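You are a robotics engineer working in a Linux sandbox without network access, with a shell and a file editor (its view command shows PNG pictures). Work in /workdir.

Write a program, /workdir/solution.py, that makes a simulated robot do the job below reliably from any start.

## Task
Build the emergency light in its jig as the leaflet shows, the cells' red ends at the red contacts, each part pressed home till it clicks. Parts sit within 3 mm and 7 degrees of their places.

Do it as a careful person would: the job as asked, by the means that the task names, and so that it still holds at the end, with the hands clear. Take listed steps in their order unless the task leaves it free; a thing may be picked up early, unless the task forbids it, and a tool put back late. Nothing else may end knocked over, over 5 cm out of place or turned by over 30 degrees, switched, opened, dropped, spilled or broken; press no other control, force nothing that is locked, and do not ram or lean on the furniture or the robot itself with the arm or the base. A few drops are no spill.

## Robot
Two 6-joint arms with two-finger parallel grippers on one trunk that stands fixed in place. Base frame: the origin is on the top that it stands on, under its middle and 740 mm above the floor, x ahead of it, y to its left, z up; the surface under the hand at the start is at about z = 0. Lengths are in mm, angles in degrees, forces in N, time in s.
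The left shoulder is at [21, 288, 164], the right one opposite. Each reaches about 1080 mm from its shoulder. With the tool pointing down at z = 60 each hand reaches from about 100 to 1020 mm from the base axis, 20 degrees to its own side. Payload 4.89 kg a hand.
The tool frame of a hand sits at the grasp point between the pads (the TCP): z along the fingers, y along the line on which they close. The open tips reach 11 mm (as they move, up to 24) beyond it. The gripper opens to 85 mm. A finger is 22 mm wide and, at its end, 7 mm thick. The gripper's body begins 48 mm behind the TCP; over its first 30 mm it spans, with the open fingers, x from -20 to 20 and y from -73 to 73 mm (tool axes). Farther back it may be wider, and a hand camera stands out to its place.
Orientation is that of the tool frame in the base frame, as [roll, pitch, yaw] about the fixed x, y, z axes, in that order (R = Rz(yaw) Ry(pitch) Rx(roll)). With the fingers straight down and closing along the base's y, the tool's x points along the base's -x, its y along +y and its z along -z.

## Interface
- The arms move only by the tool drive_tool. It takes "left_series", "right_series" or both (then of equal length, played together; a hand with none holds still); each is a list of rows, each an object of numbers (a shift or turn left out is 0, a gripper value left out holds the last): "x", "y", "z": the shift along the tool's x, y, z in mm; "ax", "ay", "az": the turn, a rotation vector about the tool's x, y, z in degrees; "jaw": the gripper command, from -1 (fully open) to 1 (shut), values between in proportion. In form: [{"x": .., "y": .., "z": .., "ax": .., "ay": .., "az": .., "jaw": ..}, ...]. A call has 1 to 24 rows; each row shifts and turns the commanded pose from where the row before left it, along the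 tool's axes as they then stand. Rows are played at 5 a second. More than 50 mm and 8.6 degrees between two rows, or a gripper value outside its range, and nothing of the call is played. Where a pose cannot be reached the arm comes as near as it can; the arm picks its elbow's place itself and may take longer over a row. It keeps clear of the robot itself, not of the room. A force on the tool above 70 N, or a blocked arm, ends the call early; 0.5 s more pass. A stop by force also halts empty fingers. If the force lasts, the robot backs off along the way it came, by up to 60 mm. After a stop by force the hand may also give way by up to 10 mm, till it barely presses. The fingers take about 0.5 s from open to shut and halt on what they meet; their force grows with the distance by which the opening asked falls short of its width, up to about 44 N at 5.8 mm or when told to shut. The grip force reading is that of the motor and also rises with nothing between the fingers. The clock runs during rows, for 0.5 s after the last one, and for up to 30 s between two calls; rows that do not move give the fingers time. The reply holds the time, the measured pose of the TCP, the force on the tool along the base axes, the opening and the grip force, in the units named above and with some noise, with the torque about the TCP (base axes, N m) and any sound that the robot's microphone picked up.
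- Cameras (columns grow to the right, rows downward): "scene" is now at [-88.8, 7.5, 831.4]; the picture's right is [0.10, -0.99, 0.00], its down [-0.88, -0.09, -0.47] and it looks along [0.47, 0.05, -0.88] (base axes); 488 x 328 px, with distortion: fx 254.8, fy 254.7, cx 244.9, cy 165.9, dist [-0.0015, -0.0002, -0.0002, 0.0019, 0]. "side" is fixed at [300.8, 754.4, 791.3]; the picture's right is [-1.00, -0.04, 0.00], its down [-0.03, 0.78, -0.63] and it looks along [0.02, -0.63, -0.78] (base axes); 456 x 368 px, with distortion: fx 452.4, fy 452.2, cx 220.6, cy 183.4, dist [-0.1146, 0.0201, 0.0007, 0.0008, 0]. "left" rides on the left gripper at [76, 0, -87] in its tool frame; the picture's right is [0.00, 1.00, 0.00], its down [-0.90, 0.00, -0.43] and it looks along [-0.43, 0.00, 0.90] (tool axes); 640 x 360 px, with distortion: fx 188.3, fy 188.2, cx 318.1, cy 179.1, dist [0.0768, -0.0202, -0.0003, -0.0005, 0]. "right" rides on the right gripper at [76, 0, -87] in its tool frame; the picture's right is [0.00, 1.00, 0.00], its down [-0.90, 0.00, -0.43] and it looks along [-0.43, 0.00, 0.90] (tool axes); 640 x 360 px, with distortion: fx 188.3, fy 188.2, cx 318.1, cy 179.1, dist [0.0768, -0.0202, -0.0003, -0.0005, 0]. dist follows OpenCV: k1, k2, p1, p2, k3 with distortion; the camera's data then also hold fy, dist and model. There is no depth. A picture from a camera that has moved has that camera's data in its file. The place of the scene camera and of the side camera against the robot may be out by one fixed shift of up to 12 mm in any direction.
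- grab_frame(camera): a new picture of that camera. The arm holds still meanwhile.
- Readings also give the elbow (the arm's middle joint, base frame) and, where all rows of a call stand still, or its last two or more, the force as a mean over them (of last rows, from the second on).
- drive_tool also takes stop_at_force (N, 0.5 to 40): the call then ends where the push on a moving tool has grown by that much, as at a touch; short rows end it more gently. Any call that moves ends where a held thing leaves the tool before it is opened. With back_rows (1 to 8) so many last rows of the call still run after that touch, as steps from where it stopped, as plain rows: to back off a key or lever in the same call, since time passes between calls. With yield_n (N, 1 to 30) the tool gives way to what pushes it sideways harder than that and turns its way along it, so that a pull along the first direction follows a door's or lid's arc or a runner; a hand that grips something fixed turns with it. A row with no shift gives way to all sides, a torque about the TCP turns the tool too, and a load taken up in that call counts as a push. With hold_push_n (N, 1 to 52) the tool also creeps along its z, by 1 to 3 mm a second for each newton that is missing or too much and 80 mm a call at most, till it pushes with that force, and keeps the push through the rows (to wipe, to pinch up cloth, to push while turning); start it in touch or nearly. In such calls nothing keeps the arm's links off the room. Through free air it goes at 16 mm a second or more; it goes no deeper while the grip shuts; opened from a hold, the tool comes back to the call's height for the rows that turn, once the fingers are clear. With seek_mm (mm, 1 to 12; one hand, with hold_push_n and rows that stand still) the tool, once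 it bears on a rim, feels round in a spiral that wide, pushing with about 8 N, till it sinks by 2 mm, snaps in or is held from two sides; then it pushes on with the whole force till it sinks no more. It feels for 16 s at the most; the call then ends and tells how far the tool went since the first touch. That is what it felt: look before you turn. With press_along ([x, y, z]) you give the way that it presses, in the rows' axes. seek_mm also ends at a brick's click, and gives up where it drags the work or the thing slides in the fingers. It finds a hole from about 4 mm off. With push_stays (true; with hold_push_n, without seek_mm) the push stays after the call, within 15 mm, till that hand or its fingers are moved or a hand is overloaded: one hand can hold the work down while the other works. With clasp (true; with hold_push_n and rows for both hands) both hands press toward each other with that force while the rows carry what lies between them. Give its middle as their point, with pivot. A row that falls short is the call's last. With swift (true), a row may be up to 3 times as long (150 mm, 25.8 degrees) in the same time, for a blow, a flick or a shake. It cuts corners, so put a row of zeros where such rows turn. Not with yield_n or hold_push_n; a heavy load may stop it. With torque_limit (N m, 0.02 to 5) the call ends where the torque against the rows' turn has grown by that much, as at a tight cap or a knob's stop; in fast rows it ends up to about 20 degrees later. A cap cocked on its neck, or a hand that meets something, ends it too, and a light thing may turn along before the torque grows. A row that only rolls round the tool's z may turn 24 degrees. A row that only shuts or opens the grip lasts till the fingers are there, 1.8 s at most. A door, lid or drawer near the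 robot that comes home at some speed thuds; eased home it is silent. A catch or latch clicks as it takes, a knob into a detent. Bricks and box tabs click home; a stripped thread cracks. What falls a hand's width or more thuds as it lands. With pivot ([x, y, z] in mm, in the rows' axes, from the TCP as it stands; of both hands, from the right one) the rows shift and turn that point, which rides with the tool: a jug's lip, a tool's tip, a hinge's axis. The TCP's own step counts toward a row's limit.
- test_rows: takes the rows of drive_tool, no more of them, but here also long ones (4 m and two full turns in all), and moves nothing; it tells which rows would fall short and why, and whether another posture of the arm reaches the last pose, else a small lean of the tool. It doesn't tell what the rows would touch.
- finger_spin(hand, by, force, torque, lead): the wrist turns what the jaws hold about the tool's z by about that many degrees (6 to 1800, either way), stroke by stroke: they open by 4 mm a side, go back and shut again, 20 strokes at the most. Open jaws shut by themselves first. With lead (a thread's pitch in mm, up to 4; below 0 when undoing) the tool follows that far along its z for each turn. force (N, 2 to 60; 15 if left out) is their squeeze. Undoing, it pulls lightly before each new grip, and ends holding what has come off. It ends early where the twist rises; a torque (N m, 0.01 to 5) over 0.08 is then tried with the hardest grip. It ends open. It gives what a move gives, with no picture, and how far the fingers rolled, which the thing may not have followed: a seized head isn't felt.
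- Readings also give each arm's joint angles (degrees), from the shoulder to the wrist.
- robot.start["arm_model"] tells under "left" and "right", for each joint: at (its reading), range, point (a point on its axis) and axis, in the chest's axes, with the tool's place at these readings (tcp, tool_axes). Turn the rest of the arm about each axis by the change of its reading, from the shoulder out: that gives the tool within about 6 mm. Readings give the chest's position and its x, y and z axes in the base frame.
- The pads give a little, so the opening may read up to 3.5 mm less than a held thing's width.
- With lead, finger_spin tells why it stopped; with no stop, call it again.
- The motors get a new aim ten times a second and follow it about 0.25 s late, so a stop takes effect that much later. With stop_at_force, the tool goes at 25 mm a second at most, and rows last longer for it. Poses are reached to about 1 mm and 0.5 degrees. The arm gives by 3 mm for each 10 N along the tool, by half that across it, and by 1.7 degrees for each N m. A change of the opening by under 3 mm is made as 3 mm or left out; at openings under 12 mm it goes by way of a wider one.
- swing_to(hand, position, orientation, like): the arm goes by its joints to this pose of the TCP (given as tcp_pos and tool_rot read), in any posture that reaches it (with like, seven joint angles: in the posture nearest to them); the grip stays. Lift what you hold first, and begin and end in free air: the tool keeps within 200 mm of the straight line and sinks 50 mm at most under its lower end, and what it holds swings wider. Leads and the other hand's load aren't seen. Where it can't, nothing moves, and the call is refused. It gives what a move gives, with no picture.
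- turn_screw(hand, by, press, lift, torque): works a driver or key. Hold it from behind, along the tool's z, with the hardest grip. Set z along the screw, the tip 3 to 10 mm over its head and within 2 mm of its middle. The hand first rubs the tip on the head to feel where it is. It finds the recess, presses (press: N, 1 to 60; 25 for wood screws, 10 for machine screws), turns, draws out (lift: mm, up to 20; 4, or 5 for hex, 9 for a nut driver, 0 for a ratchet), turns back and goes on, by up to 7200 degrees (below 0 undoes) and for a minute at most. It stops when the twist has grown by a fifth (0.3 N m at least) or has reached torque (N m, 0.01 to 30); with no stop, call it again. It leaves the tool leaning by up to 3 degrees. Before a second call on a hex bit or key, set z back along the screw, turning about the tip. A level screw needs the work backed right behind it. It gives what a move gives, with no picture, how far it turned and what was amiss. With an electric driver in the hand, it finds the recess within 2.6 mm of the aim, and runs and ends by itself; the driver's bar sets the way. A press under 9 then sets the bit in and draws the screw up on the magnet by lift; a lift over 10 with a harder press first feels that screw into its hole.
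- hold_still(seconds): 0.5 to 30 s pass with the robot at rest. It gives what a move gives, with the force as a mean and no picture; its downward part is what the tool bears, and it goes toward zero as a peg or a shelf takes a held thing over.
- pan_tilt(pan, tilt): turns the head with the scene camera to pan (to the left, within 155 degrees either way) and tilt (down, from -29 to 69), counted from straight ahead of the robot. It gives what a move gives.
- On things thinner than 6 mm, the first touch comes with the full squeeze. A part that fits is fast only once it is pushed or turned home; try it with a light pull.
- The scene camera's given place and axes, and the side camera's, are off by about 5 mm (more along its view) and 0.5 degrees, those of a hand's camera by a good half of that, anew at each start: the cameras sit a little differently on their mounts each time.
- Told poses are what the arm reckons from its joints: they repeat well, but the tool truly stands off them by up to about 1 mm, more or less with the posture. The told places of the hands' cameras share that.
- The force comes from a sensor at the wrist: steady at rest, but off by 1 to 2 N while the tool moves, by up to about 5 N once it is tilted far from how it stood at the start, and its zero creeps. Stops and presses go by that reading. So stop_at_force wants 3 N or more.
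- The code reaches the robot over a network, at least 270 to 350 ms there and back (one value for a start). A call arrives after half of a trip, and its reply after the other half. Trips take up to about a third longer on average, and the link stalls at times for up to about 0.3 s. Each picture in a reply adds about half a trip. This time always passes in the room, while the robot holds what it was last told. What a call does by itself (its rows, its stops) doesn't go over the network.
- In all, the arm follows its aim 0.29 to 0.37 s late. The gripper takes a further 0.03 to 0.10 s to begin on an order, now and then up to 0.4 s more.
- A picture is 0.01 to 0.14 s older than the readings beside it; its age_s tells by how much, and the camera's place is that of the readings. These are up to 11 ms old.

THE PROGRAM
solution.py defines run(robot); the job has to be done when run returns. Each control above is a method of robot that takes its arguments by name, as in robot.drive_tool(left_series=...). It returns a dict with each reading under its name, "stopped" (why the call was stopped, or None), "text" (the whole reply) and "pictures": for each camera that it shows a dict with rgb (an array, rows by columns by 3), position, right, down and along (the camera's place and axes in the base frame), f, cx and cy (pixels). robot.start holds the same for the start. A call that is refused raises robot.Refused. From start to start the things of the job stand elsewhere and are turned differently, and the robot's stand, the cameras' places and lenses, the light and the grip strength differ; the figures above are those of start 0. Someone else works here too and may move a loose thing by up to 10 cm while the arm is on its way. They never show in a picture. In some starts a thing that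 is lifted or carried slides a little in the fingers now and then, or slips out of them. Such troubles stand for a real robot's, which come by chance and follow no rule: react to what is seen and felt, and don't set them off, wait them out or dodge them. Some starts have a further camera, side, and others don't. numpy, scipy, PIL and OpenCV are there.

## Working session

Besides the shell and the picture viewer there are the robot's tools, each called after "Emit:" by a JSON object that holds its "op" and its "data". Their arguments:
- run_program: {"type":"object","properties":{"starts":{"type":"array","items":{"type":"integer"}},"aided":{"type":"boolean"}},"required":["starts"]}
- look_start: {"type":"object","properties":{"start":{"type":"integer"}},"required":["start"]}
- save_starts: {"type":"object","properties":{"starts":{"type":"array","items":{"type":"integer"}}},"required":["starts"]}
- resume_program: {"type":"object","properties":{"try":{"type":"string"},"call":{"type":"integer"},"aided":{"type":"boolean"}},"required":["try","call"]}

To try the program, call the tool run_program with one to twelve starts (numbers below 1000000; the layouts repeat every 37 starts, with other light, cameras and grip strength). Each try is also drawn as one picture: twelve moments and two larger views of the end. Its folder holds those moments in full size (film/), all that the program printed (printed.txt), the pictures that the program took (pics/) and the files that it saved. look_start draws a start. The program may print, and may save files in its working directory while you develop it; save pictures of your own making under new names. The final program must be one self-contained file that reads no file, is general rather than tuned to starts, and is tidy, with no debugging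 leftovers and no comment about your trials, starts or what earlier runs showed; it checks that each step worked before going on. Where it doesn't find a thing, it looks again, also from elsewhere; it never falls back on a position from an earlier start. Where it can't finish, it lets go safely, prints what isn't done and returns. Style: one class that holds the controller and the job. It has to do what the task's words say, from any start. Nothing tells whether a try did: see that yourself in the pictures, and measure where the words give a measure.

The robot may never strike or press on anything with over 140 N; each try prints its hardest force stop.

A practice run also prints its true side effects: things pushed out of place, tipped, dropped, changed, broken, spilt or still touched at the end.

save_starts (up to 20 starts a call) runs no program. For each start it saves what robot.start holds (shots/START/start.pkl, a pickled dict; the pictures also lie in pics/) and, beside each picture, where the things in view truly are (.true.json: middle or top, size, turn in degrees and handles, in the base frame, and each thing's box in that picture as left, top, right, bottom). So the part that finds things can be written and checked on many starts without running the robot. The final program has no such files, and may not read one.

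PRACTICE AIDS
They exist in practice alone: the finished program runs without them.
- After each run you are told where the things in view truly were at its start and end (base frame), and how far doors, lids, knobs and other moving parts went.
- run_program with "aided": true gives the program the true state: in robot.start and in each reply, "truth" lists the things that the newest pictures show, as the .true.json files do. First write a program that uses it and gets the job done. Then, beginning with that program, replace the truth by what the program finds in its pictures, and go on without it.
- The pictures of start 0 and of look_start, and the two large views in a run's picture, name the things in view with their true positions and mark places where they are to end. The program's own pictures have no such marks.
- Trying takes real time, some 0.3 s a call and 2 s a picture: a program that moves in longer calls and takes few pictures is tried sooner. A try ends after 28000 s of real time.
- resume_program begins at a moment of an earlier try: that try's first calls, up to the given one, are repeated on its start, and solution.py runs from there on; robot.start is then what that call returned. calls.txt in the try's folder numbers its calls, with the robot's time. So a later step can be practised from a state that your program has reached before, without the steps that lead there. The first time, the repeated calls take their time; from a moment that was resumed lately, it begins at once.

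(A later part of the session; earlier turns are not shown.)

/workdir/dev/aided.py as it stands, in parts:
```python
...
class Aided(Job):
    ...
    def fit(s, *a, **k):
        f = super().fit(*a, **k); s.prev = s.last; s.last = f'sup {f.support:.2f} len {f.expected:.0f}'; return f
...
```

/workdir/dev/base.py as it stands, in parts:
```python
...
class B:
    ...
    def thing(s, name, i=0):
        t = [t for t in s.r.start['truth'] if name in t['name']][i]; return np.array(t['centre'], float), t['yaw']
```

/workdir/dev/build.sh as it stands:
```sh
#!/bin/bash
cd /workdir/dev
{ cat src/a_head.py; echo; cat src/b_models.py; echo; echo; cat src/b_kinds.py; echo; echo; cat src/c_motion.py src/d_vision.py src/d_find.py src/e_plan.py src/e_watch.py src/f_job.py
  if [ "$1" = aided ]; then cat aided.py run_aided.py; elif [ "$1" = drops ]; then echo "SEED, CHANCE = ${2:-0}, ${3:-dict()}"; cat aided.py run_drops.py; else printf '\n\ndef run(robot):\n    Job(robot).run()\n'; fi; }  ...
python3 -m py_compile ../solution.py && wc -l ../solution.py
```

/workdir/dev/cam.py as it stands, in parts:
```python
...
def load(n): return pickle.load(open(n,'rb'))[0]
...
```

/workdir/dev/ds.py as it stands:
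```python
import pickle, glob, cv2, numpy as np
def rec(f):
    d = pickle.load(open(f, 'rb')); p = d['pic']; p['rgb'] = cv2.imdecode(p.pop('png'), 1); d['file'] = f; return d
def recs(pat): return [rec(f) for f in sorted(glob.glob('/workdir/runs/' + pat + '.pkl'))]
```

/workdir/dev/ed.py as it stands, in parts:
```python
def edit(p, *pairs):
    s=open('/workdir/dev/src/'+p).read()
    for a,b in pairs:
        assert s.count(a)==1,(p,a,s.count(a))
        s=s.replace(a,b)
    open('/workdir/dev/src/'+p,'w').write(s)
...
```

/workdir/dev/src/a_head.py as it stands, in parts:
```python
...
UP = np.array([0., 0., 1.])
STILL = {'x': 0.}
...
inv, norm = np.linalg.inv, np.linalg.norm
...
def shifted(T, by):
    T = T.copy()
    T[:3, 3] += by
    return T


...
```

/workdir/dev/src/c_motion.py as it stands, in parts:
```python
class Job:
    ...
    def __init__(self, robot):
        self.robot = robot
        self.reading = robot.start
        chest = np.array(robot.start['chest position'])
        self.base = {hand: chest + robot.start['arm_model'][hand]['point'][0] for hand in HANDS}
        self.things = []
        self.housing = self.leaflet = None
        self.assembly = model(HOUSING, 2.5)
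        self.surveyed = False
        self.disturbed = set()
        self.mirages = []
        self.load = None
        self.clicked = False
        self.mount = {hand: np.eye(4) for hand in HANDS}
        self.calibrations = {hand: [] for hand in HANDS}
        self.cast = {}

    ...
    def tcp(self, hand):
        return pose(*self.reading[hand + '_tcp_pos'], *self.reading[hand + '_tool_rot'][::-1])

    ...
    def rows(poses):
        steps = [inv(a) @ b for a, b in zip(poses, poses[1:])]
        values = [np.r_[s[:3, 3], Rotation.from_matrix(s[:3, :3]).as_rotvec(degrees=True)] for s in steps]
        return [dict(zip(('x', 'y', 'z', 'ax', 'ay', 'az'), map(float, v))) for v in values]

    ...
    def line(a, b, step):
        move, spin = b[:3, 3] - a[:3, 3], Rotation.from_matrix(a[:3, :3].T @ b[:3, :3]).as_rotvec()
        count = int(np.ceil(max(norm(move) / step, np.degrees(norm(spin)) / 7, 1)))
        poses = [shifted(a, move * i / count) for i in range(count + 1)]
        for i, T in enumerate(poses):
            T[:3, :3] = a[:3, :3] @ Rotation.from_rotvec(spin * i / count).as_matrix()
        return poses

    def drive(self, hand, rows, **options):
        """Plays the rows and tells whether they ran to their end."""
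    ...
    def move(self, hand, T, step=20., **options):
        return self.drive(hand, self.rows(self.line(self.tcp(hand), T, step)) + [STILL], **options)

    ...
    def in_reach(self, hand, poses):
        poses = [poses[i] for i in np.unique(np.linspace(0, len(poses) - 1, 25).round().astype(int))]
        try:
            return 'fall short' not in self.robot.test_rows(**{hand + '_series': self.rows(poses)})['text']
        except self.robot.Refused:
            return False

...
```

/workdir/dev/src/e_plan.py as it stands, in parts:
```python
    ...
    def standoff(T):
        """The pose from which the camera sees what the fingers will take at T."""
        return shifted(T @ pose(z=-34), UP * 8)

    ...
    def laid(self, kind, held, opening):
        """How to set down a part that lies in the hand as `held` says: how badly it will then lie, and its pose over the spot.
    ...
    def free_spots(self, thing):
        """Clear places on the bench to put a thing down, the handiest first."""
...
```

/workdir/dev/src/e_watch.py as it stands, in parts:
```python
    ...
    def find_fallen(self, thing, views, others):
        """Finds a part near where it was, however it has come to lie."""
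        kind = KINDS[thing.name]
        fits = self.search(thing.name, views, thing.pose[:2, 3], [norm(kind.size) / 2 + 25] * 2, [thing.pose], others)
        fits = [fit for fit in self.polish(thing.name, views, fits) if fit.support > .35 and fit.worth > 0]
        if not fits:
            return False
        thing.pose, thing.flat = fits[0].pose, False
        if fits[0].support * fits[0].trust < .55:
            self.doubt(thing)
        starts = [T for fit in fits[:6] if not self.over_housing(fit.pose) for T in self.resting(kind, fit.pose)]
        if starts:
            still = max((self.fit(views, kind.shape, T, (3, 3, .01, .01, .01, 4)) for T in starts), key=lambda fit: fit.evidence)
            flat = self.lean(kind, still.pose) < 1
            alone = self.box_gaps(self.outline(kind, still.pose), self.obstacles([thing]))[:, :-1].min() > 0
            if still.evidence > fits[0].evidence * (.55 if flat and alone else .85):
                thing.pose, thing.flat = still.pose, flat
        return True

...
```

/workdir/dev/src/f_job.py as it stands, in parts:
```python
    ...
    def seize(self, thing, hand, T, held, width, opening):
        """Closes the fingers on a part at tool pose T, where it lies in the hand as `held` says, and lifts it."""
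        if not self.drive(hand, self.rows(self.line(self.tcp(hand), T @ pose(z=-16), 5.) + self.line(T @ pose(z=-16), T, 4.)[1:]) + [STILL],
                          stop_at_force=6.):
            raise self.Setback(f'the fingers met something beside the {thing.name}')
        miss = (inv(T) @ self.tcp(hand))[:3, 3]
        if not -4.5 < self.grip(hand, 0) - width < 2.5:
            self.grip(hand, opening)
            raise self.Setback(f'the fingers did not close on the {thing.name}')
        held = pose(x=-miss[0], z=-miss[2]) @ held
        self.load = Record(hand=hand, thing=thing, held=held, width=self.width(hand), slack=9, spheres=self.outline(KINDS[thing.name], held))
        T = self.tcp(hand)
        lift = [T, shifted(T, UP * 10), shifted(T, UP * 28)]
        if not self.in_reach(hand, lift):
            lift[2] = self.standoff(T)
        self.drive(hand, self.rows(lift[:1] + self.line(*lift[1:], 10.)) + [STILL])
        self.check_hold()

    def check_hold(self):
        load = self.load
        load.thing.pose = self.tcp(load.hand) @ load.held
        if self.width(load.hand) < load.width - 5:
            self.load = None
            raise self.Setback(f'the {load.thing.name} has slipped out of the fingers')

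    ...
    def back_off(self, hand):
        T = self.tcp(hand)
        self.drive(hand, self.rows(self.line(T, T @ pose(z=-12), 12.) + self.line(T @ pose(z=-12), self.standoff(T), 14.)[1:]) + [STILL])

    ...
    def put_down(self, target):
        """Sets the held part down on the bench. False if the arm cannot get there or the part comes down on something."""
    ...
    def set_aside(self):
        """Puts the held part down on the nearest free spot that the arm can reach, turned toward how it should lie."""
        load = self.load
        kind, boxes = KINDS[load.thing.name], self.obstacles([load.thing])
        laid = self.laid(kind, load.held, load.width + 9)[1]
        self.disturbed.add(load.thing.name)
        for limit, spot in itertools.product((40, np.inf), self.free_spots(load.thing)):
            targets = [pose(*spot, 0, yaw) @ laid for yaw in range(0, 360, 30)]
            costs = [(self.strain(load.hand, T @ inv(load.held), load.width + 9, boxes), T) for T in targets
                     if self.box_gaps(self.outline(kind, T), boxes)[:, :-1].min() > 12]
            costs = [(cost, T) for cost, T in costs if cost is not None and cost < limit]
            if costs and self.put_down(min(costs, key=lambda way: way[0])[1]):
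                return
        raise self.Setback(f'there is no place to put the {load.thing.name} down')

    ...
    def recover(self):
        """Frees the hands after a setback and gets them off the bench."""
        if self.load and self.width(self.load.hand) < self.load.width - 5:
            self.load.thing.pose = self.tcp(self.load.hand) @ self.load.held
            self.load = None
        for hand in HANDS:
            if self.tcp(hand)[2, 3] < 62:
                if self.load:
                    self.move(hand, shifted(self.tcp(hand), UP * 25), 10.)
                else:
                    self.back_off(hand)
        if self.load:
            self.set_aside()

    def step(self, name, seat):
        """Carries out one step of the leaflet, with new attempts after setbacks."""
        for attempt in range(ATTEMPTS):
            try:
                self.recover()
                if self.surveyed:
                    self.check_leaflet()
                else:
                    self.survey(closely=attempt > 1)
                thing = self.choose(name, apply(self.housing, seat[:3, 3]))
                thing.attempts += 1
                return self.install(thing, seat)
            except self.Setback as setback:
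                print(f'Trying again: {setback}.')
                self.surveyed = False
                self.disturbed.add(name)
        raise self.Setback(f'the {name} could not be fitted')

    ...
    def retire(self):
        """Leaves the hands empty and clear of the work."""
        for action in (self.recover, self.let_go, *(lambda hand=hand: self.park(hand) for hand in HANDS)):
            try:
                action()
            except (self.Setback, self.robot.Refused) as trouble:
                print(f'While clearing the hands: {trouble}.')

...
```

```bash
cd /workdir/dev; cat src/d_vision.py src/d_find.py
```

```text
    # ---- Pictures ----

    def look(self, hand):
        """Takes a picture with a hand's camera. The first ones with wide open fingers also serve to calibrate it."""
        picture = self.robot.grab_frame(camera=hand)['pictures'][hand]
        if self.width(hand) > 80 and len(self.calibrations[hand]) < 15:
            self.calibrate(self.view(hand, picture))
        return self.view(hand, picture)

    def view(self, hand, picture):
        """A hand camera's picture, freed of distortion and colour cast, with the robot's own parts marked in it."""
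        K = np.array([[picture['f'], 0, picture['cx']], [0, picture['f'], picture['cy']], [0, 0, 1]])
        lens = K + np.diag([0, picture['fy'] - picture['f'], 0])
        height, width = picture['rgb'].shape[:2]
        grid = cv2.initUndistortRectifyMap(lens, np.array(picture['dist']), None, K, (width, height), cv2.CV_32FC1)
        rgb = cv2.remap(picture['rgb'].astype(np.float32), *grid, cv2.INTER_CUBIC, borderMode=cv2.BORDER_REPLICATE)
        told = np.eye(4)
        told[:3, :3] = Rotation.from_matrix(np.transpose([picture[axis] for axis in ('right', 'down', 'along')])).as_matrix()
        told[:3, 3] = picture['position']
        view = Record(hand=hand, pose=told @ self.mount[hand], f=picture['f'], centre=K[:2, 2], light=rgb.mean(2),
                      tool=self.tcp(hand), width=self.width(hand))
        rays = np.dstack([*np.meshgrid(np.arange(1.5, width, 4) - K[0, 2], np.arange(1.5, height, 4) - K[1, 2]),
                          np.full((height // 4, width // 4), view.f)]) @ view.pose[:3, :3].T
        rays /= norm(rays, axis=2, keepdims=True)
        view.depth = cv2.resize(self.robot_depth(view, rays), (width, height), interpolation=cv2.INTER_NEAREST)
        view.depth[(abs(grid[0] - width / 2) > width / 2 - 1) | (abs(grid[1] - height / 2) > height / 2 - 1)] = 0
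        for corners in gripper_solids(view.width):
            self.blank(view, apply(view.tool, corners))
        view.rgb = self.balanced(view, rgb, rays)
        r, g, b = cv2.split(cv2.GaussianBlur(view.rgb, (0, 0), .5))
        low, high = np.minimum(np.minimum(r, g), b), np.maximum(np.maximum(r, g), b)
        green = g - np.maximum(r, b)
        view.tones = np.stack([r - np.maximum(g, b), r - b, np.minimum(r, g) - b, green, green, low, 2 * r - b, -high])
        return view

    def robot_depth(self, view, rays):
        """How far each ray runs before it meets an arm or the mast."""
        arms = [self.links(hand, self.posture(hand, self.tcp(hand)))[1][0] for hand in (view.hand, OTHER[view.hand])]
        other = hand_spheres(self.width(OTHER[view.hand]))
        spheres = np.vstack([arms[0][:28], arms[1], MAST, np.c_[apply(self.tcp(OTHER[view.hand]), other[:, :3]), other[:, 3]]])
        to = (spheres[:, :3] - view.pose[:3, 3]).astype(np.float32)
        along = rays.astype(np.float32) @ to.T
        inside = along ** 2 - (to ** 2).sum(1) + (spheres[:, 3].astype(np.float32) + 4) ** 2
        return np.where((inside > 0) & (along > 0), along - np.sqrt(abs(inside)), 1e4).min(2).astype(np.float32)

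    def balanced(self, view, rgb, rays):
        """Takes the camera's colour cast and the shadows out of a picture by what it shows of the mat."""
        small = cv2.resize(rgb, rays.shape[1::-1], interpolation=cv2.INTER_AREA) + 1
        reach = view.pose[2, 3] / np.maximum(-rays[..., 2], 1e-3)
        mat = self.on_mat(view.pose[:3, 3] + rays * reach[..., None]) & (view.depth[2::4, 2::4] > reach)
        if view.hand not in self.cast:
            blue = small[mat & (small[..., 2] > 1.25 * small[..., 0])]
            self.cast[view.hand] = np.median(blue / blue[:, 2:], axis=0) / MAT
        small /= self.cast[view.hand]
        mat &= abs(small / small[..., 2:] - MAT).max(2) < .1
        usual = np.median(small[mat, 2]) if mat.sum() > 50 else np.median(small)
        weight = mat * np.float32(1)
        level = (cv2.GaussianBlur(small[..., 2] * weight, (0, 0), 5) + .01 * usual) / (cv2.GaussianBlur(weight, (0, 0), 5) + .01)
        return (rgb / self.cast[view.hand] / cv2.resize(level, rgb.shape[1::-1])[..., None]).astype(np.float32)

    def on_mat(self, points):
        """Which points lie over the mat; before the jig is found, over the part of it straight ahead."""
        if self.housing is None:
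            return (abs(points[..., 0] - 380) < 280) & (abs(points[..., 1]) < 510)
        offset = points - self.housing[:3, 3]
        return (abs(offset[..., 0] + 20) < 385) & (abs(offset[..., 1] - 10) < 595)

    @staticmethod
    def project(view, points):
        q = (points - view.pose[:3, 3]) @ view.pose[:3, :3]
        return view.centre + view.f * q[..., :2] / np.maximum(q[..., 2:], 1.), q[..., 2]

    def blank(self, view, corners):
        """Marks the part of a picture that a convex solid takes up."""
        points = np.vstack([corners[:, None] + (corners[None] - corners[:, None]) * t for t in (0, .1, .2, .35, .5)]).reshape(-1, 3)
        pixels, depth = self.project(view, points)
        if (depth > 10).sum() > 2:
            cv2.fillConvexPoly(view.depth, cv2.convexHull(pixels[depth > 10].round().astype(np.int32)), 0.)

    def in_sight(self, view, points, border=3):
        pixels, depth = self.project(view, points)
        inside = (depth > 20) & (pixels > border).all(-1) & (pixels < np.array(view.depth.shape[::-1]) - 1 - border).all(-1)
        at = np.where(inside[..., None], pixels, 0).round().astype(int)
        return inside & (view.depth[at[..., 1], at[..., 0]] > norm(points - view.pose[:3, 3], axis=-1))

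    # ---- Fitting models to pictures ----

    def contour(self, view, shape, T):
        """Where the solids of a model at pose T should show their outlines: points, outward normals, colours, lengths."""
        eye = apply(inv(T), view.pose[:3, 3])
        height = shape.planes[:, :3] @ eye + shape.planes[:, 3]
        rim = np.flatnonzero((height[shape.faces[:, 0]] > 0) != (height[shape.faces[:, 1]] > 0))
        rim = rim[self.in_sight(view, apply(T, shape.points[rim]))]
        points, solid = shape.points[rim], shape.solid[rim]
        normals = np.cross(shape.steps[rim], points - eye)
        lengths = norm(normals, axis=1) / norm(points - eye, axis=1) ** 2 * view.f
        normals *= (np.sign(((points - shape.middles[solid]) * normals).sum(1)) / (norm(normals, axis=1) + 1e-9))[:, None]
        enter = pierce(shape, eye, points + .6 * normals)
        first, colours = enter.min(1, initial=np.inf), shape.colours[solid]
        shown = np.isinf(first) | ((first > 1 - 1.5 / norm(points - eye, axis=1)) & (shape.colours[enter.argmin(1)] != colours))
        return apply(T, points[shown]), normals[shown] @ T[:3, :3].T, colours[shown], lengths[shown]

    def edges(self, view, points, normals, colours, reach):
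        """For outline points: how many pixels farther out the picture has that edge, and how strongly."""
        pixels, depth = self.project(view, points)
        outward = normals @ view.pose[:3, :2]
        scale = norm(outward, axis=1)
        steps = np.arange(-np.ceil(reach) - 1.5, np.ceil(reach) + 1.6, .5)
        at = pixels[:, None] + (outward / scale[:, None])[:, None] * steps[:, None]
        rows = np.clip(at[..., 1], 0, view.depth.shape[0] - 1) + view.depth.shape[0] * colours[:, None]
        tone = cv2.remap(view.tones.reshape(-1, view.depth.shape[1]), at[..., 0].astype(np.float32), rows.astype(np.float32),
                         cv2.INTER_LINEAR, borderMode=cv2.BORDER_REPLICATE)
        drop = (tone[:, :-4] + tone[:, 1:-3] - tone[:, 3:-1] - tone[:, 4:]) / 2
        steps = steps[2:-2]
        peaks = np.where((drop[:, 1:-1] >= drop[:, :-2]) & (drop[:, 1:-1] > drop[:, 2:]), drop[:, 1:-1], 0)
        best = 1 + (np.sqrt(np.maximum(peaks, 0)) / (1 + (steps[1:-1] / reach) ** 2)).argmax(1)
        a, b, c = (drop[np.arange(len(drop)), best + i] for i in (-1, 0, 1))
        offset = steps[best] + np.clip(.25 * (c - a) / np.maximum(2 * b - a - c, 1e-6), -.25, .25)
        strength = np.clip(peaks[np.arange(len(drop)), best - 1] / CONTRAST[colours], 0, 1)
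        return offset, strength, normals * (view.f / depth / scale)[:, None]

    def fit(self, views, shape, T, spread, reach=(5, 4, 3, 2, 1.5, 1.5), frame=None):
        """Moves a model from pose T till its outlines lie on the edges in the pictures.

        `spread` tells how far it may be expected to be off, in shifts along and turns about the axes of `frame`.
        The result has the pose, the length in pixels of the outline that was expected, the share of it that was found
        (support) and a measure of both together (evidence).
        """
        frame = pose(*T[:3, 3]) if frame is None else frame
        spread, total = np.r_[spread[:3], np.radians(spread[3:])], np.zeros(6 + len(PALETTE))
        for width in reach:
            rows, offsets, weights, expected = [], [], [], 1e-6
            for view in views:
                points, normals, colours, lengths = self.contour(view, shape, T)
                if len(points):
                    offset, strength, gain = self.edges(view, points, normals, colours, width)
                    motion = np.c_[gain @ frame[:3, :3], np.cross(points - frame[:3, 3], gain) @ frame[:3, :3]] * spread
                    rows.append(np.c_[motion, BLOOM * np.eye(len(PALETTE))[colours]])
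                    offsets.append(offset)
                    weights.append(strength * lengths)
                    expected += lengths.sum()
            if not rows:
                return Record(pose=T, support=0., expected=0., evidence=0.)
            J, offsets, weights, change = np.vstack(rows), np.concatenate(offsets), np.concatenate(weights), 0 * total
            for tolerance in (width, width / 2, width / 3):
                w = weights / (1 + ((offsets - J @ change) / tolerance) ** 2) ** 2
                change = np.linalg.solve(J.T @ (J * w[:, None]) + np.eye(len(total)), J.T @ (w * offsets) - total)
            total[:6] += change[:6]
            T = frame @ screw(change[:6] * spread) @ inv(frame) @ T
        found = weights @ np.exp(-(offsets - J @ change) ** 2 / 1.2)
        return Record(pose=T, support=found / expected, expected=expected, evidence=found - expected / 4)

    def calibrate(self, view):
        """Finds how a camera truly sits on its hand from the light strips along the two finger pads."""
        tip, half = tip_reach(view.width), view.width / 2
        strips = model([block(0, (11.3, side * (half + 3.8), tip - 18.4), (.1, 5.15, 37)) for side in (-1, 1)], 1.)
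        lower = strips.points[:, 2] < tip - 13
        for name in ('points', 'steps', 'solid', 'faces'):
            setattr(strips, name, getattr(strips, name)[lower])
        shades = np.log(cv2.GaussianBlur(view.light, (0, 0), .6) + 12)
        plain = Record(**{**vars(view), 'tones': shades[None] * CONTRAST[0] / .15, 'depth': np.full_like(view.depth, 1e4)})
        fits = [self.fit([plain], strips, shifted(view.tool, view.pose[:3, :3] @ offset), (8, 8, 8, .01, .01, .2), frame=view.pose)
                for offset in itertools.product((-4, 0, 4), (-4, 0, 4), (-4, 4))]
        best = max(fits, key=lambda fit: fit.support)
        if best.support > .6:
            T = self.mount[view.hand] @ inv(view.pose) @ view.tool @ inv(best.pose) @ view.pose
            self.calibrations[view.hand].append(np.r_[T[:3, 3], Rotation.from_matrix(T[:3, :3]).as_rotvec()])
            self.mount[view.hand] = screw(np.median(self.calibrations[view.hand], axis=0))

    # ---- Finding things ----

    def sharpness(self, view, points):
        """How well a picture shows points on the bench: pixels per mm, less at a slant, 0 where they are hidden."""
        eye = view.pose[:3, 3]
        shown = self.in_sight(view, points)
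        for T, screen in ((self.housing, SHELL), (self.leaflet, LEAFLET)):
            if T is not None:
                shown[shown] = pierce(screen, apply(inv(T), eye), apply(inv(T), points[shown]))[:, 0] > 1
        return shown * view.f / np.maximum(self.project(view, points)[1], 20) * (eye[2] - points[..., 2]) / norm(points - eye, axis=-1)

    @staticmethod
    def grid(middle, half, step, height):
        axes = [m + np.arange(-h, h + step / 2, step) for m, h in zip(middle, half)]
        return np.dstack(np.meshgrid(*axes, [height], indexing='ij'))

    def chart(self, views, middle, half, step, height=10.):
        """The bench from above, from the best view of each place: how like each colour it looks there."""
        places = self.grid(middle, half, step, height)
        total, weight = 1e-20 * MAT, 1e-20
        for view in views:
            steepness = (view.pose[2, 3] - height) / norm(places - view.pose[:3, 3], axis=2)
            share = (self.sharpness(view, places) * steepness)[..., None] ** 8
            total = total + share * cv2.remap(view.rgb, self.project(view, places)[0].astype(np.float32), None, cv2.INTER_LINEAR)
            weight = weight + share
        shades = np.where(weight > 1e-15, likeness(np.float32(total / weight)), np.float32(.25))
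        return Record(views=views, places=places, step=step, likeness=shades * self.on_mat(places)[..., None])

    @staticmethod
    def claim(chart, T, size, margin=2.):
        """Takes the ground under a box out of a chart."""
        corners = apply(T, block(0, (0, 0, 0), np.add(size, 2 * margin))[1])[:, :2]
        cells = ((corners - chart.places[0, 0, :2]) / chart.step).round().astype(np.int32)[:, ::-1]
        mask = cv2.fillConvexPoly(np.zeros(chart.places.shape[:2], np.uint8), cv2.convexHull(cells), 1)
        chart.likeness[mask > 0] = 0

    @staticmethod
    def stencil(shape, rest, step):
        """Weights for each colour that reward the top view of a model and mark down its main colour round it."""
        radius = int(norm(apply(rest, shape.points)[:, :2], axis=1).max() / step) + 4
        ticks = np.arange(-2 * radius, 2 * radius + 1) * step / 2
        ground = np.dstack(np.meshgrid(ticks, ticks, [0.], indexing='ij'))
        enter = np.array([pierce(shape, apply(inv(rest), UP * 1e5), apply(inv(rest), row)) for row in ground])
        covered, low = np.isfinite(enter.min(2)), np.isfinite(enter.min(2)) & (enter.min(2) > 1 - 45 / 1e5)
        colours = shape.colours[enter.argmin(2)]
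        masks = {colour: low & (colours == colour) for colour in np.unique(colours[low])}
        shares = {colour: np.sqrt(mask.sum()) for colour, mask in masks.items()}
        weights = {colour: masks[colour] / (share * sum(shares.values())) for colour, share in shares.items()}
        gap = cv2.distanceTransform(np.uint8(~low), cv2.DIST_L2, 3)
        ring = ~covered & (gap > 1) & (gap < 6)
        main = max(shares, key=shares.get)
        weights[main] = weights[main] - .8 * ring / ring.sum()
        return radius, {colour: cv2.blur(np.float32(4 * w), (2, 2)) for colour, w in weights.items()}

    def matches(self, chart, shape, rest, span, count):
        """The poses at which a model that lies as `rest` says agrees best with a chart, with their scores and the search's step."""
        length, extent = 2 * norm(apply(rest, shape.points)[:, :2], axis=1).max(), np.ptp(apply(rest, shape.points)[:, :2], axis=0)
        every = int(length / chart.step / 50) + 1
        step, places = chart.step * every, chart.places[every // 2::every, every // 2::every]
        radius, weights = self.stencil(shape, rest, step)
        maps = {c: cv2.blur(np.float32(chart.likeness[..., c]), (every, every))[every // 2::every, every // 2::every] for c in weights}
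        yaws = np.linspace(0, span, int(np.radians(span) * length / step / 3) + 1, endpoint=False)
        scores = np.zeros((len(yaws), *places.shape[:2]), np.float32)
        for score, yaw in zip(scores, yaws):
            turn = cv2.getRotationMatrix2D((2 * radius, 2 * radius), yaw, .5) - [[0, 0, radius], [0, 0, radius]]
            for colour, weight in weights.items():
                score += cv2.filter2D(maps[colour], -1, cv2.warpAffine(weight, turn, (2 * radius + 1,) * 2), borderType=cv2.BORDER_CONSTANT)
        for _ in range(count):
            k, i, j = np.unravel_index(scores.argmax(), scores.shape)
            if scores[k, i, j] < .12:
                return
            yield float(scores[k, i, j]), pose(*places[i, j, :2], 0, yaws[k]) @ rest, step
            alike = abs((yaws - yaws[k] + span / 2) % max(span, 1) - span / 2) < 50
            near = (abs((places - places[i, j]) @ pose(yaw=yaws[k])[:3, :2]) < np.maximum(.6 * extent, 2.5 * step)).all(2)
            scores[alike[:, None, None] & near] = 0

    def finds(self, chart, shape, rests, count):
        """Fits of a model to the pictures of a chart, begun at its best matches there; the most convincing first."""
        fits = []
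        for rest, span in rests:
            for score, T, step in self.matches(chart, shape, rest, span, count):
                probes = apply(T, shape.points[::len(shape.points) // 12]) * (1, 1, 0) + UP * 26
                worth = [np.median(self.sharpness(view, probes)) for view in chart.views]
                views = [chart.views[i] for i in np.argsort(worth)[-3:] if worth[i] >= .65 * max(worth)]
                reach = np.geomspace(max(4., (1.2 * step + 6) * max(worth)), 1.5, 6)
                spread = (6, 6, .01, .01, .01, 10 if span else .01)
                tries = [self.fit([view], shape, T, spread, reach).pose for view in views]
                fit = max((self.fit(views, shape, P, spread, (3, 2, 1.5)) for P in tries), key=lambda fit: fit.support)
                fit.merit = score + fit.support * (fit.support > .35)
                fits.append(fit)
        return sorted(fits, key=lambda fit: -fit.merit)

    def pick_out(self, chart, name, count, more=()):
        """Picks up to so many loose things of a kind from a chart and further fits, and takes them out of the chart."""
        kind, found, disturbed = KINDS[name], [], name in self.disturbed
        rests = [(T, kind.span) for T in kind.rests] + [(T, max(kind.span, 180)) for T in kind.tumbles if disturbed]
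        fits = [*self.finds(chart, kind.shape, rests, 3 * count + 2 + 4 * disturbed), *more]
        for fit in fits:
            fit.merit /= 1 + sum(other == name and norm(place - fit.pose[:2, 3]) < 15 for other, place in self.mirages)
        for fit in sorted(fits, key=lambda fit: -fit.merit):
            spots = self.outline(kind, fit.pose)
            if (len(found) < count and fit.merit > (.25 if disturbed else .7) and (not disturbed or self.plausible(name, fit.pose))
                    and all(self.box_gaps(spots, (inv([other.pose]), kind.size / 2)).min() > -3 for other in found)):
                found.append(fit)
                if fit.merit > .7:
                    self.claim(chart, fit.pose, kind.size)
        return found

    def plausible(self, name, T):
        """Whether a part at pose T would rest on something, without lying inside the bench, the jig, a loose thing or a fitted twin."""
        twins = [thing for thing in self.things if thing.name == name and not thing.seated]
        solid = self.obstacles(twins + [thing for thing in self.things if thing.name != name and thing.seated], [])
        borne = self.box_gaps(self.outline(KINDS[name], T), self.obstacles(twins)).min() < 6
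        return borne and T[2, 3] > 3 and self.box_gaps(np.r_[T[:3, 3], 0], solid).min() > -2.5

    def strange(self, view, others):
        """How like each colour the pixels look, except where the jig, the work or other things account for that colour."""
        solids = placed(self.housing, self.assembly.solids + [block(-1, T[:3, 3], size) for T, size in JIG_BOXES])
        solids += [solid for thing in others for solid in placed(thing.pose, KINDS[thing.name].shape.solids)]
        known, shades = np.full(view.depth.shape, len(PALETTE), np.int8), likeness(view.rgb)
        for colour, corners in sorted(solids, key=lambda solid: solid[1][:, 2].mean()):
            pixels, depth = self.project(view, corners)
            if depth.min() > 10:
                cv2.fillConvexPoly(known, cv2.convexHull(pixels.round().astype(np.int32)), colour)
        saturation = np.ptp(view.rgb, axis=2, keepdims=True) / (view.rgb.max(2, keepdims=True) + .15)
        shades[..., :WHITE] = np.clip(saturation * 8 - 1.2, 0, 1) * np.clip(shades[..., :WHITE] * 4 - 1, 0, 1)
        for colour in range(len(PALETTE)):
            explained = (known == colour) | (known < 0) & (colour <= YELLOW)
            shades[cv2.dilate(np.uint8(explained), np.ones((5, 5))) > 0, colour] = 0
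        return shades

    def tint(self, views, shape, T):
        """How well pictures agree with the colours of a model at pose T, from 0 to 1."""
        points = shape.points[::len(shape.points) // 60]
        points = points + (shape.middles[shape.solid[::len(shape.points) // 60]] - points) * .4
        shares = []
        for view in views:
            shown = points[self.in_sight(view, apply(T, points))]
            colours = shape.colours[pierce(shape, apply(inv(T), view.pose[:3, 3]), shown).argmin(1)]
            columns, rows = self.project(view, apply(T, shown))[0].round().astype(int).T
            shades = likeness(view.rgb[rows, columns])
            warm = shades[:, :GREEN]
            warm -= np.minimum(warm, 2 * (warm.max(1, keepdims=True) - warm))
            shares += list(shades[np.arange(len(shown)), colours])
        return float(np.mean(shares)) if shares else 0.

    def search(self, name, views, middle, half, guesses, others=()):
        """Fits of a part that may lie at any height and slant in a region, the most convincing first."""
        kind, charts, starts = KINDS[name], [], [(.3, T) for T in guesses]
        step, shades = max(1.5, kind.size.max() / 25 if not kind.long else 3.), [self.strange(view, others) for view in views]
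        for height in range(8, 56, 9):
            places = self.grid(middle, half, step, height)
            total, count = np.zeros((*places.shape[:2], len(PALETTE))), np.zeros((*places.shape[:2], 1))
            for view, shade in zip(views, shades):
                shown = self.in_sight(view, places)
                columns, rows = self.project(view, places[shown])[0].round().astype(int).T
                total[shown] += shade[rows, columns]
                count[shown] += 1
            charts.append(Record(places=places, step=step, likeness=total / np.maximum(count, 1)))
        for rest in kind.rests[:1] + kind.tumbles:
            found = [(score, shifted(T, UP * max(0., chart.places[0, 0, 2] - T[2, 3])))
                     for chart in charts for score, T, _ in self.matches(chart, kind.shape, rest, 360, 4)]
            starts += sorted(found, key=lambda start: -start[0])[:10]
        return sorted((self.free_fit(name, views, T, score) for score, T in starts), key=lambda fit: -fit.merit)

    def free_fit(self, name, views, T, score=0.):
        """Fits a part that may lie at any slant. The fit counts for less if its colours are amiss, and for nothing if implausible."""
        kind = KINDS[name]
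        slant = 3 if kind.long else 12
        fit = self.fit(views, kind.shape, T, (4, 4, 4, slant, slant, slant), (8, 6, 5, 4, 3, 2, 1.5, 1.5))
        if name == 'cell':
            fit.pose = fit.pose @ pose(roll=-np.degrees(np.arctan2(fit.pose[2, 1], fit.pose[2, 2])))
        tint = self.tint(views, kind.shape, fit.pose)
        fit.trust = min(1., tint / .75 if name == 'grommet' else .3 + 1.5 * tint) * self.plausible(name, fit.pose)
        fit.merit, fit.worth = (score + fit.support * (fit.support > .35)) * fit.trust, fit.evidence * fit.trust
        return fit

    def polish(self, name, views, fits):
        """Adds fits that begin at random poses round the best ones so far, and returns all with the worthiest first."""
        kind, chance = KINDS[name], np.random.default_rng(0)
        scatter = np.r_[np.maximum(kind.size / 12, 3), np.minimum(.3, 14 / (kind.size[[1, 0, 0]] + kind.size[[2, 2, 1]] / 2))]
        scatter[5] = min(scatter[3:])
        for rank in (0, 1, 2, 3, 0, 0):
            fits = sorted(fits, key=lambda fit: -fit.worth)
            fits += [self.free_fit(name, views, fits[rank].pose @ screw(chance.normal(0, scatter))) for _ in range(10)]
        return sorted(fits, key=lambda fit: -fit.worth)

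    @staticmethod
    def leftovers(chart, colour):
        """The two spots at which a chart still shows most of a colour."""
        amount = cv2.blur(np.float32(chart.likeness[..., colour]), (5, 5))
        for _ in range(2):
            spot = chart.places[np.unravel_index(amount.argmax(), amount.shape)]
            amount[norm(chart.places - spot, axis=2) < 90] = 0
            yield spot

    def bench_chart(self, views, step=2.5):
        middle, half = ((380, 0), (280, 510)) if self.housing is None else (self.housing[:2, 3] + (-20, 10), (385, 595))
        return self.cleared(self.chart(views, middle, half, step))

    def cleared(self, chart):
        """A chart without the ground that the jig and the leaflet take up."""
        for T, boxes in ((self.housing, JIG_BOXES + HOUSING_BOXES), (self.leaflet, [(pose(), (192, 420, 1))])):
            for box, size in boxes if T is not None else ():
                self.claim(chart, T @ box, size)
        return chart
```

```bash
cd /workdir/dev; cat ed.py; cat > /tmp/e1.py <<'EOF'
exec(open('ed.py').read())
edit('src/f_job.py',
("""        T = self.tcp(hand)
        lift = [T, shifted(T, UP * 10), shifted(T, UP * 28)]
        if not self.in_reach(hand, lift):
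            lift[2] = self.standoff(T)
        self.drive(hand, self.rows(lift[:1] + self.line(*lift[1:], 10.)) + [STILL])
        self.check_hold()
""",
"""        self.lift(hand)
        self.check_hold()

    def lift(self, hand):
        \"\"\"Raises a hand straight up or, where the arm has no room for that, back along its fingers.\"\"\"
        T = self.tcp(hand)
        for via, end in ((shifted(T, UP * 10), shifted(T, UP * 28)), (shifted(T, UP * 10), self.standoff(T))):
            poses = [T, *self.line(via, end, 10.)]
            if self.in_reach(hand, poses):
                self.drive(hand, self.rows(poses) + [STILL])
                return
        self.back_off(hand)
"""),
("""                if self.load:
                    self.move(hand, shifted(self.tcp(hand), UP * 25), 10.)
                else:
                    self.back_off(hand)
""",
"""                (self.lift if self.load else self.back_off)(hand)
"""),
("""        laid = self.laid(kind, load.held, load.width + 9)[1]
        self.disturbed.add(load.thing.name)
        for limit, spot in itertools.product((40, np.inf), self.free_spots(load.thing)):
""",
"""        laid, tried = self.laid(kind, load.held, load.width + 9)[1], []
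        self.disturbed.add(load.thing.name)
        for limit, spot in itertools.product((40, np.inf), self.free_spots(load.thing)):
            if len(tried) > 15 or any(norm(spot - other) < 50 for other in tried):
                continue
"""),
("""            if costs and self.put_down(min(costs, key=lambda way: way[0])[1]):
                return
""",
"""            if costs:
                if self.put_down(min(costs, key=lambda way: way[0])[1]):
                    return
                tried.append(spot)
"""),
("""            except self.Setback as setback:
""",
"""            except self.troubles as setback:
"""),
("""            except (self.Setback, self.robot.Refused) as trouble:
                print(f'While""",
"""            except self.troubles as trouble:
                print(f'While"""),
("""        except (self.Setback, self.robot.Refused) as trouble:
            print(f'Stopped""",
"""        except self.Setback as trouble:
            print(f'Stopped"""),
)
edit('src/c_motion.py',
("""        self.reading = robot.start
""", """        self.troubles = self.Setback, robot.Refused, ValueError
        self.reading = robot.start
"""))
edit('src/e_watch.py',
("if fit.support > .35 and fit.worth > 0]", "if fit.support > .35 and fit.trust > .5 and fit.worth > 0]"))
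EOF
python3 /tmp/e1.py; cat ev.sh; cat /tmp/ev.py; cat run_drops.py
```

```text
def edit(p, *pairs):
    s=open('/workdir/dev/src/'+p).read()
    for a,b in pairs:
        assert s.count(a)==1,(p,a,s.count(a))
        s=s.replace(a,b)
    open('/workdir/dev/src/'+p,'w').write(s)
def cut(p,a,b,new):
    s=open('/workdir/dev/src/'+p).read(); i=s.index(a); k=s.index(b,i+1) if b else len(s)
    open('/workdir/dev/src/'+p,'w').write(s[:i]+new+s[k:])
#!/bin/bash
cd /workdir/dev; export OMP_NUM_THREADS=1
(K=0 python3 - < ${1:-/tmp/ev.py} > /tmp/o0.txt 2>&1 &  K=1 python3 - < ${1:-/tmp/ev.py} > /tmp/o1.txt 2>&1; wait); cat /tmp/o0.txt /tmp/o1.txt | sort -n | sed -e 's/  */ /g' | cut -c1-${W:-200} | paste -sd'|'
exec(open('resid.py').read())
import os
S=pickle.load(open('/tmp/insp.pkl','rb'))
ks=eval(os.environ.get('KS','range(len(S))'))
for k in list(ks)[int(os.environ['K'])::2]:
    j,views,thing,t=load_inspection(S[k]); t0=time.time()
    ok=j.find_fallen(thing,views,[x for x in j.things if x is not thing and not x.seated]); kind=KINDS[thing.name]
    tilt=np.degrees(np.arccos(np.clip(thing.pose[2,2],-1,1)))
    if thing.name=='grommet': lean=j.lean(kind,thing.pose)
    e=thing.pose[:3,3]-t['centre'] if t else np.zeros(3)
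    bad=not ok or norm(e)>2.2 or t and thing.name not in('cell','grommet') and abs(tilt-t['tilt'])>4 or t is None or (t['centre'][2]<10 and t['tilt'] in (0,90) and not thing.flat)
    if bad or os.environ.get('ALL'): print(k,thing.name[:4],'' if ok else 'NOTFOUND',e.round().astype(int),'tilt %.0f'%tilt,t and t['tilt'],'flat' if thing.flat else '','z%.0f'%thing.pose[2,3],flush=True)
class Drops(Aided):
    armed = None
    def __init__(s, robot):
        super().__init__(robot); s.rng = np.random.default_rng(int(robot.start['pictures']['left']['rgb'].sum()) + SEED); s.dropped = set()
    def carry(s, target, height):
        name, hand = s.load.thing.name, s.load.hand
        if s.armed == 'wait' and (s.over_housing(target) or s.rng.random() < .3):
            s.armed = 'hover' if s.rng.random() < .15 and s.over_housing(target) else 'way'
        r = super().carry(target, height)
        if s.armed == 'hover':
            s.armed = None; s.note('DROP hover', name); s.grip(hand, s.load.width + 10); s.grip(hand, 0); s.check_hold()
        return r
    def drive(s, hand, rows, **o):
        if s.armed == 'way' and s.load and s.load.hand == hand and len(rows) > 2 and not o:
            s.armed = None; k = int(len(rows) * (1 - s.rng.random() ** 1.6 * .9)); k = min(max(k - 2, 0), len(rows) - 2); rows = [dict(r) for r in rows[:k + 2]]
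            rows[k]['jaw'] = float(1 - min(85, s.load.width + 14) / 42.5); s.note('DROP way', s.load.thing.name, k)
            super().drive(hand, rows); super().drive(hand, [{'x': 0.}]); s.grip(hand, 0); return False
        return super().drive(hand, rows, **o)
    def step(s, name, seat):
        s.armed = 'wait' if name not in s.dropped and s.rng.random() < CHANCE.get(name, CHANCE['all']) else None
        if s.armed: s.dropped.add(name)
        super().step(name, seat)


def run(robot):
    global ATTEMPTS
    ATTEMPTS = 5
    job = Drops(robot); job.run(); job.note('cpu', time.process_time())Traceback (most recent call last):
  File "/tmp/e1.py", line 2, in <module>
    edit('src/f_job.py',
    ~~~~^^^^^^^^^^^^^^^^
    ("""        T = self.tcp(hand)
    ^^^^^^^^^^^^^^^^^^^^^^^^^^^^^^
    ...<55 lines>...
                print(f'Stopped"""),
                ^^^^^^^^^^^^^^^^^^^^
    )
    ^
  File "<string>", line 2, in edit
FileNotFoundError: [Errno 2] No such file or directory: '/workdir/dev/src/src/f_job.py'
```

```bash
cd /workdir/dev; ./ev.sh > /tmp/before.txt; sed -i "s#'src/#'#" /tmp/e1.py; python3 /tmp/e1.py && ./build.sh aided && time ./ev.sh > /tmp/after.txt; cat /tmp/before.txt; echo; cat /tmp/after.txt
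```

```text
1633 ../solution.py
6 grom [-25 -11 4] tilt 90 0 z19|7 grom [-13 11 3] tilt 95 0 z18|13 cap [0 0 1] tilt 90 90 z7|19 dome [0 0 0] tilt 15 None z16|24 dome [0 0 0] tilt 180 None z7|25 dome [0 0 0] tilt 15 None z15|27 dome [1 0 8] tilt 14 180 z15|29 dome [1 0 9] tilt 14 180 z16|33 fuse [0 0 0] tilt 180 None z13|55 dome NOTFOUND [62 31 2] tilt 63 0 flat z44|56 dome NOTFOUND [64 15 -1] tilt 63 0 flat z41|57 dome NOTFOUND [63 44 0] tilt 62 0 flat z42|58 dome NOTFOUND [60 60 4] tilt 61 0 flat z46|59 dome NOTFOUND [62 24 1] tilt 62 0 flat z43|60 dome NOTFOUND [ 72 22 -16] tilt 62 0 flat z26|61 dome NOTFOUND [62 34 1] tilt 62 0 flat z43|92 cap [-1 1 1] tilt 90 90 z7|96 dome [0 0 0] tilt 180 None z7|97 dome [0 0 0] tilt 180 None z7|98 dome [0 0 0] tilt 180 None z7|102 dome [0 0 0] tilt 180 None z7|130 stri [-1 0 4] tilt 28 16 z15|131 stri [-1 0 3] tilt 28 16 z14|132 stri [-1 0 4] tilt 28 16 z15|135 cap [ 0 0 -1] tilt 4 0 z15|138 dome [0 0 0] tilt 180 None z7|144 dome [0 0 0] tilt 180 None z7|149 dome [0 0 0] tilt 180 None z7|151 dome [0 3 0] tilt 91 95 z19|158 fuse [-1 1 1] tilt 108 104 z14|160 fuse NOTFOUND [149 -82 37] tilt 129 104 flat z50|161 fuse NOTFOUND [-217 -62 -7] tilt 90 104 flat z6|162 boar NOTFOUND [163 38 6] tilt 120 0 flat z24|180 grom [1 0 1] tilt 0 0 z10|185 cap [0 1 1] tilt 90 90 z7|186 cap [0 0 1] tilt 90 90 z7|189 grom [ 47 -29 6] tilt 106 0 z21|190 grom [-24 -11 4] tilt 92 0 z19|202 cap [1 0 1] tilt 90 90 z7|203 grom [-16 12 3] tilt 100 0 z18|207 term [23 47 0] tilt 0 0 flat z9|210 dome [0 0 0] tilt 180 None z7|211 dome [0 0 0] tilt 180 None z7|233 fuse NOTFOUND [-229 -83 46] tilt 4 90 flat z52|234 fuse NOTFOUND [-229 -80 47] tilt 4 90 flat z53|235 fuse NOTFOUND [-229 -77 47] tilt 5 90 flat z53|236 term NOTFOUND [107 94 -4] tilt 89 90 flat z16|245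 cell [0 1 2] tilt 0 7 z15|252 dome [0 1 2] tilt 86 90 z17

 File "<stdin>", line 6, in <module>| File "<stdin>", line 6, in <module>| File "<string>", line 11, in new_job| File "<string>", line 11, in new_job| File "<string>", line 253, in __init__| File "<string>", line 253, in __init__| File "<string>", line 84, in load_inspection| File "<string>", line 84, in load_inspection|AttributeError: 'types.SimpleNamespace' object has no attribute 'Refused'|AttributeError: 'types.SimpleNamespace' object has no attribute 'Refused'|Traceback (most recent call last):|Traceback (most recent call last):
real	0m0.755s
user	0m1.391s
sys	0m0.086s
```

```bash
cd /workdir/dev; grep -n "SimpleNamespace\|Record(start\|def new_job" -A3 vis.py resid.py | head -40
```

```text
vis.py:11:def new_job(): return Job(Record(start=pickle.load(open('/workdir/shots/0/start.pkl', 'rb'))))
vis.py-12-def mkview(j, d): set_state(j, d); return j.view(d['hand'], d['pic'])
vis.py-13-def job_for(run):
vis.py-14-    j = new_job()
```

```bash
cd /workdir/dev; sed -i "s/return Job(Record(start=/return Job(Record(Refused=KeyError, start=/" vis.py; time ./ev.sh > /tmp/after.txt; diff <(tr '|' '\n' < /tmp/before.txt) <(tr '|' '\n' < /tmp/after.txt)
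```

```text
1c1
< 6 grom [-25 -11 4] tilt 90 0 z19
---
> 6 grom [-15 10 2] tilt 85 0 z17
37,38c37,38
< 189 grom [ 47 -29 6] tilt 106 0 z21
< 190 grom [-24 -11 4] tilt 92 0 z19
---
> 189 grom [ 45 -28 2] tilt 161 0 z17
> 190 grom NOTFOUND [ 0 2 -5] tilt 90 0 flat z10
40c40
< 203 grom [-16 12 3] tilt 100 0 z18
---
> 203 grom NOTFOUND [-25 -13 7] tilt 87 0 flat z22
real	8m24.085s
user	16m12.541s
sys	0m10.954s
```

```bash
cd /workdir/dev; ./build.sh; grep -n "truth\|pickle\|open(" ../solution.py; python3 -m pyflakes ../solution.py 2>&1 | head; tail -32 ../solution.py; cp ../solution.py /tmp/final_a.py; cp -r src /tmp/src_034
```

```text
1548 ../solution.py
python3.13: No module named pyflakes
                self.disturbed.add(name)
        raise self.Setback(f'the {name} could not be fitted')

    def let_go(self):
        """Lowers a part that is still held onto whatever is under it, and opens the fingers."""
        if self.load:
            T = self.tcp(self.load.hand)
            self.lower(self.load.hand, shifted(T, -UP * T[2, 3]))
            self.release()

    def retire(self):
        """Leaves the hands empty and clear of the work."""
        for action in (self.recover, self.let_go, *(lambda hand=hand: self.park(hand) for hand in HANDS)):
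            try:
                action()
            except self.troubles as trouble:
                print(f'While clearing the hands: {trouble}.')

    def run(self):
        left = list(STEPS)
        try:
            while left:
                self.step(left[0][0], pose(*left[0][1]))
                left.pop(0)
            print('The emergency light is built.')
        except self.Setback as trouble:
            print(f'Stopped: {trouble}. Not fitted: {", ".join(name for name, _ in left)}.')
        self.retire()


def run(robot):
    Job(robot).run()
```

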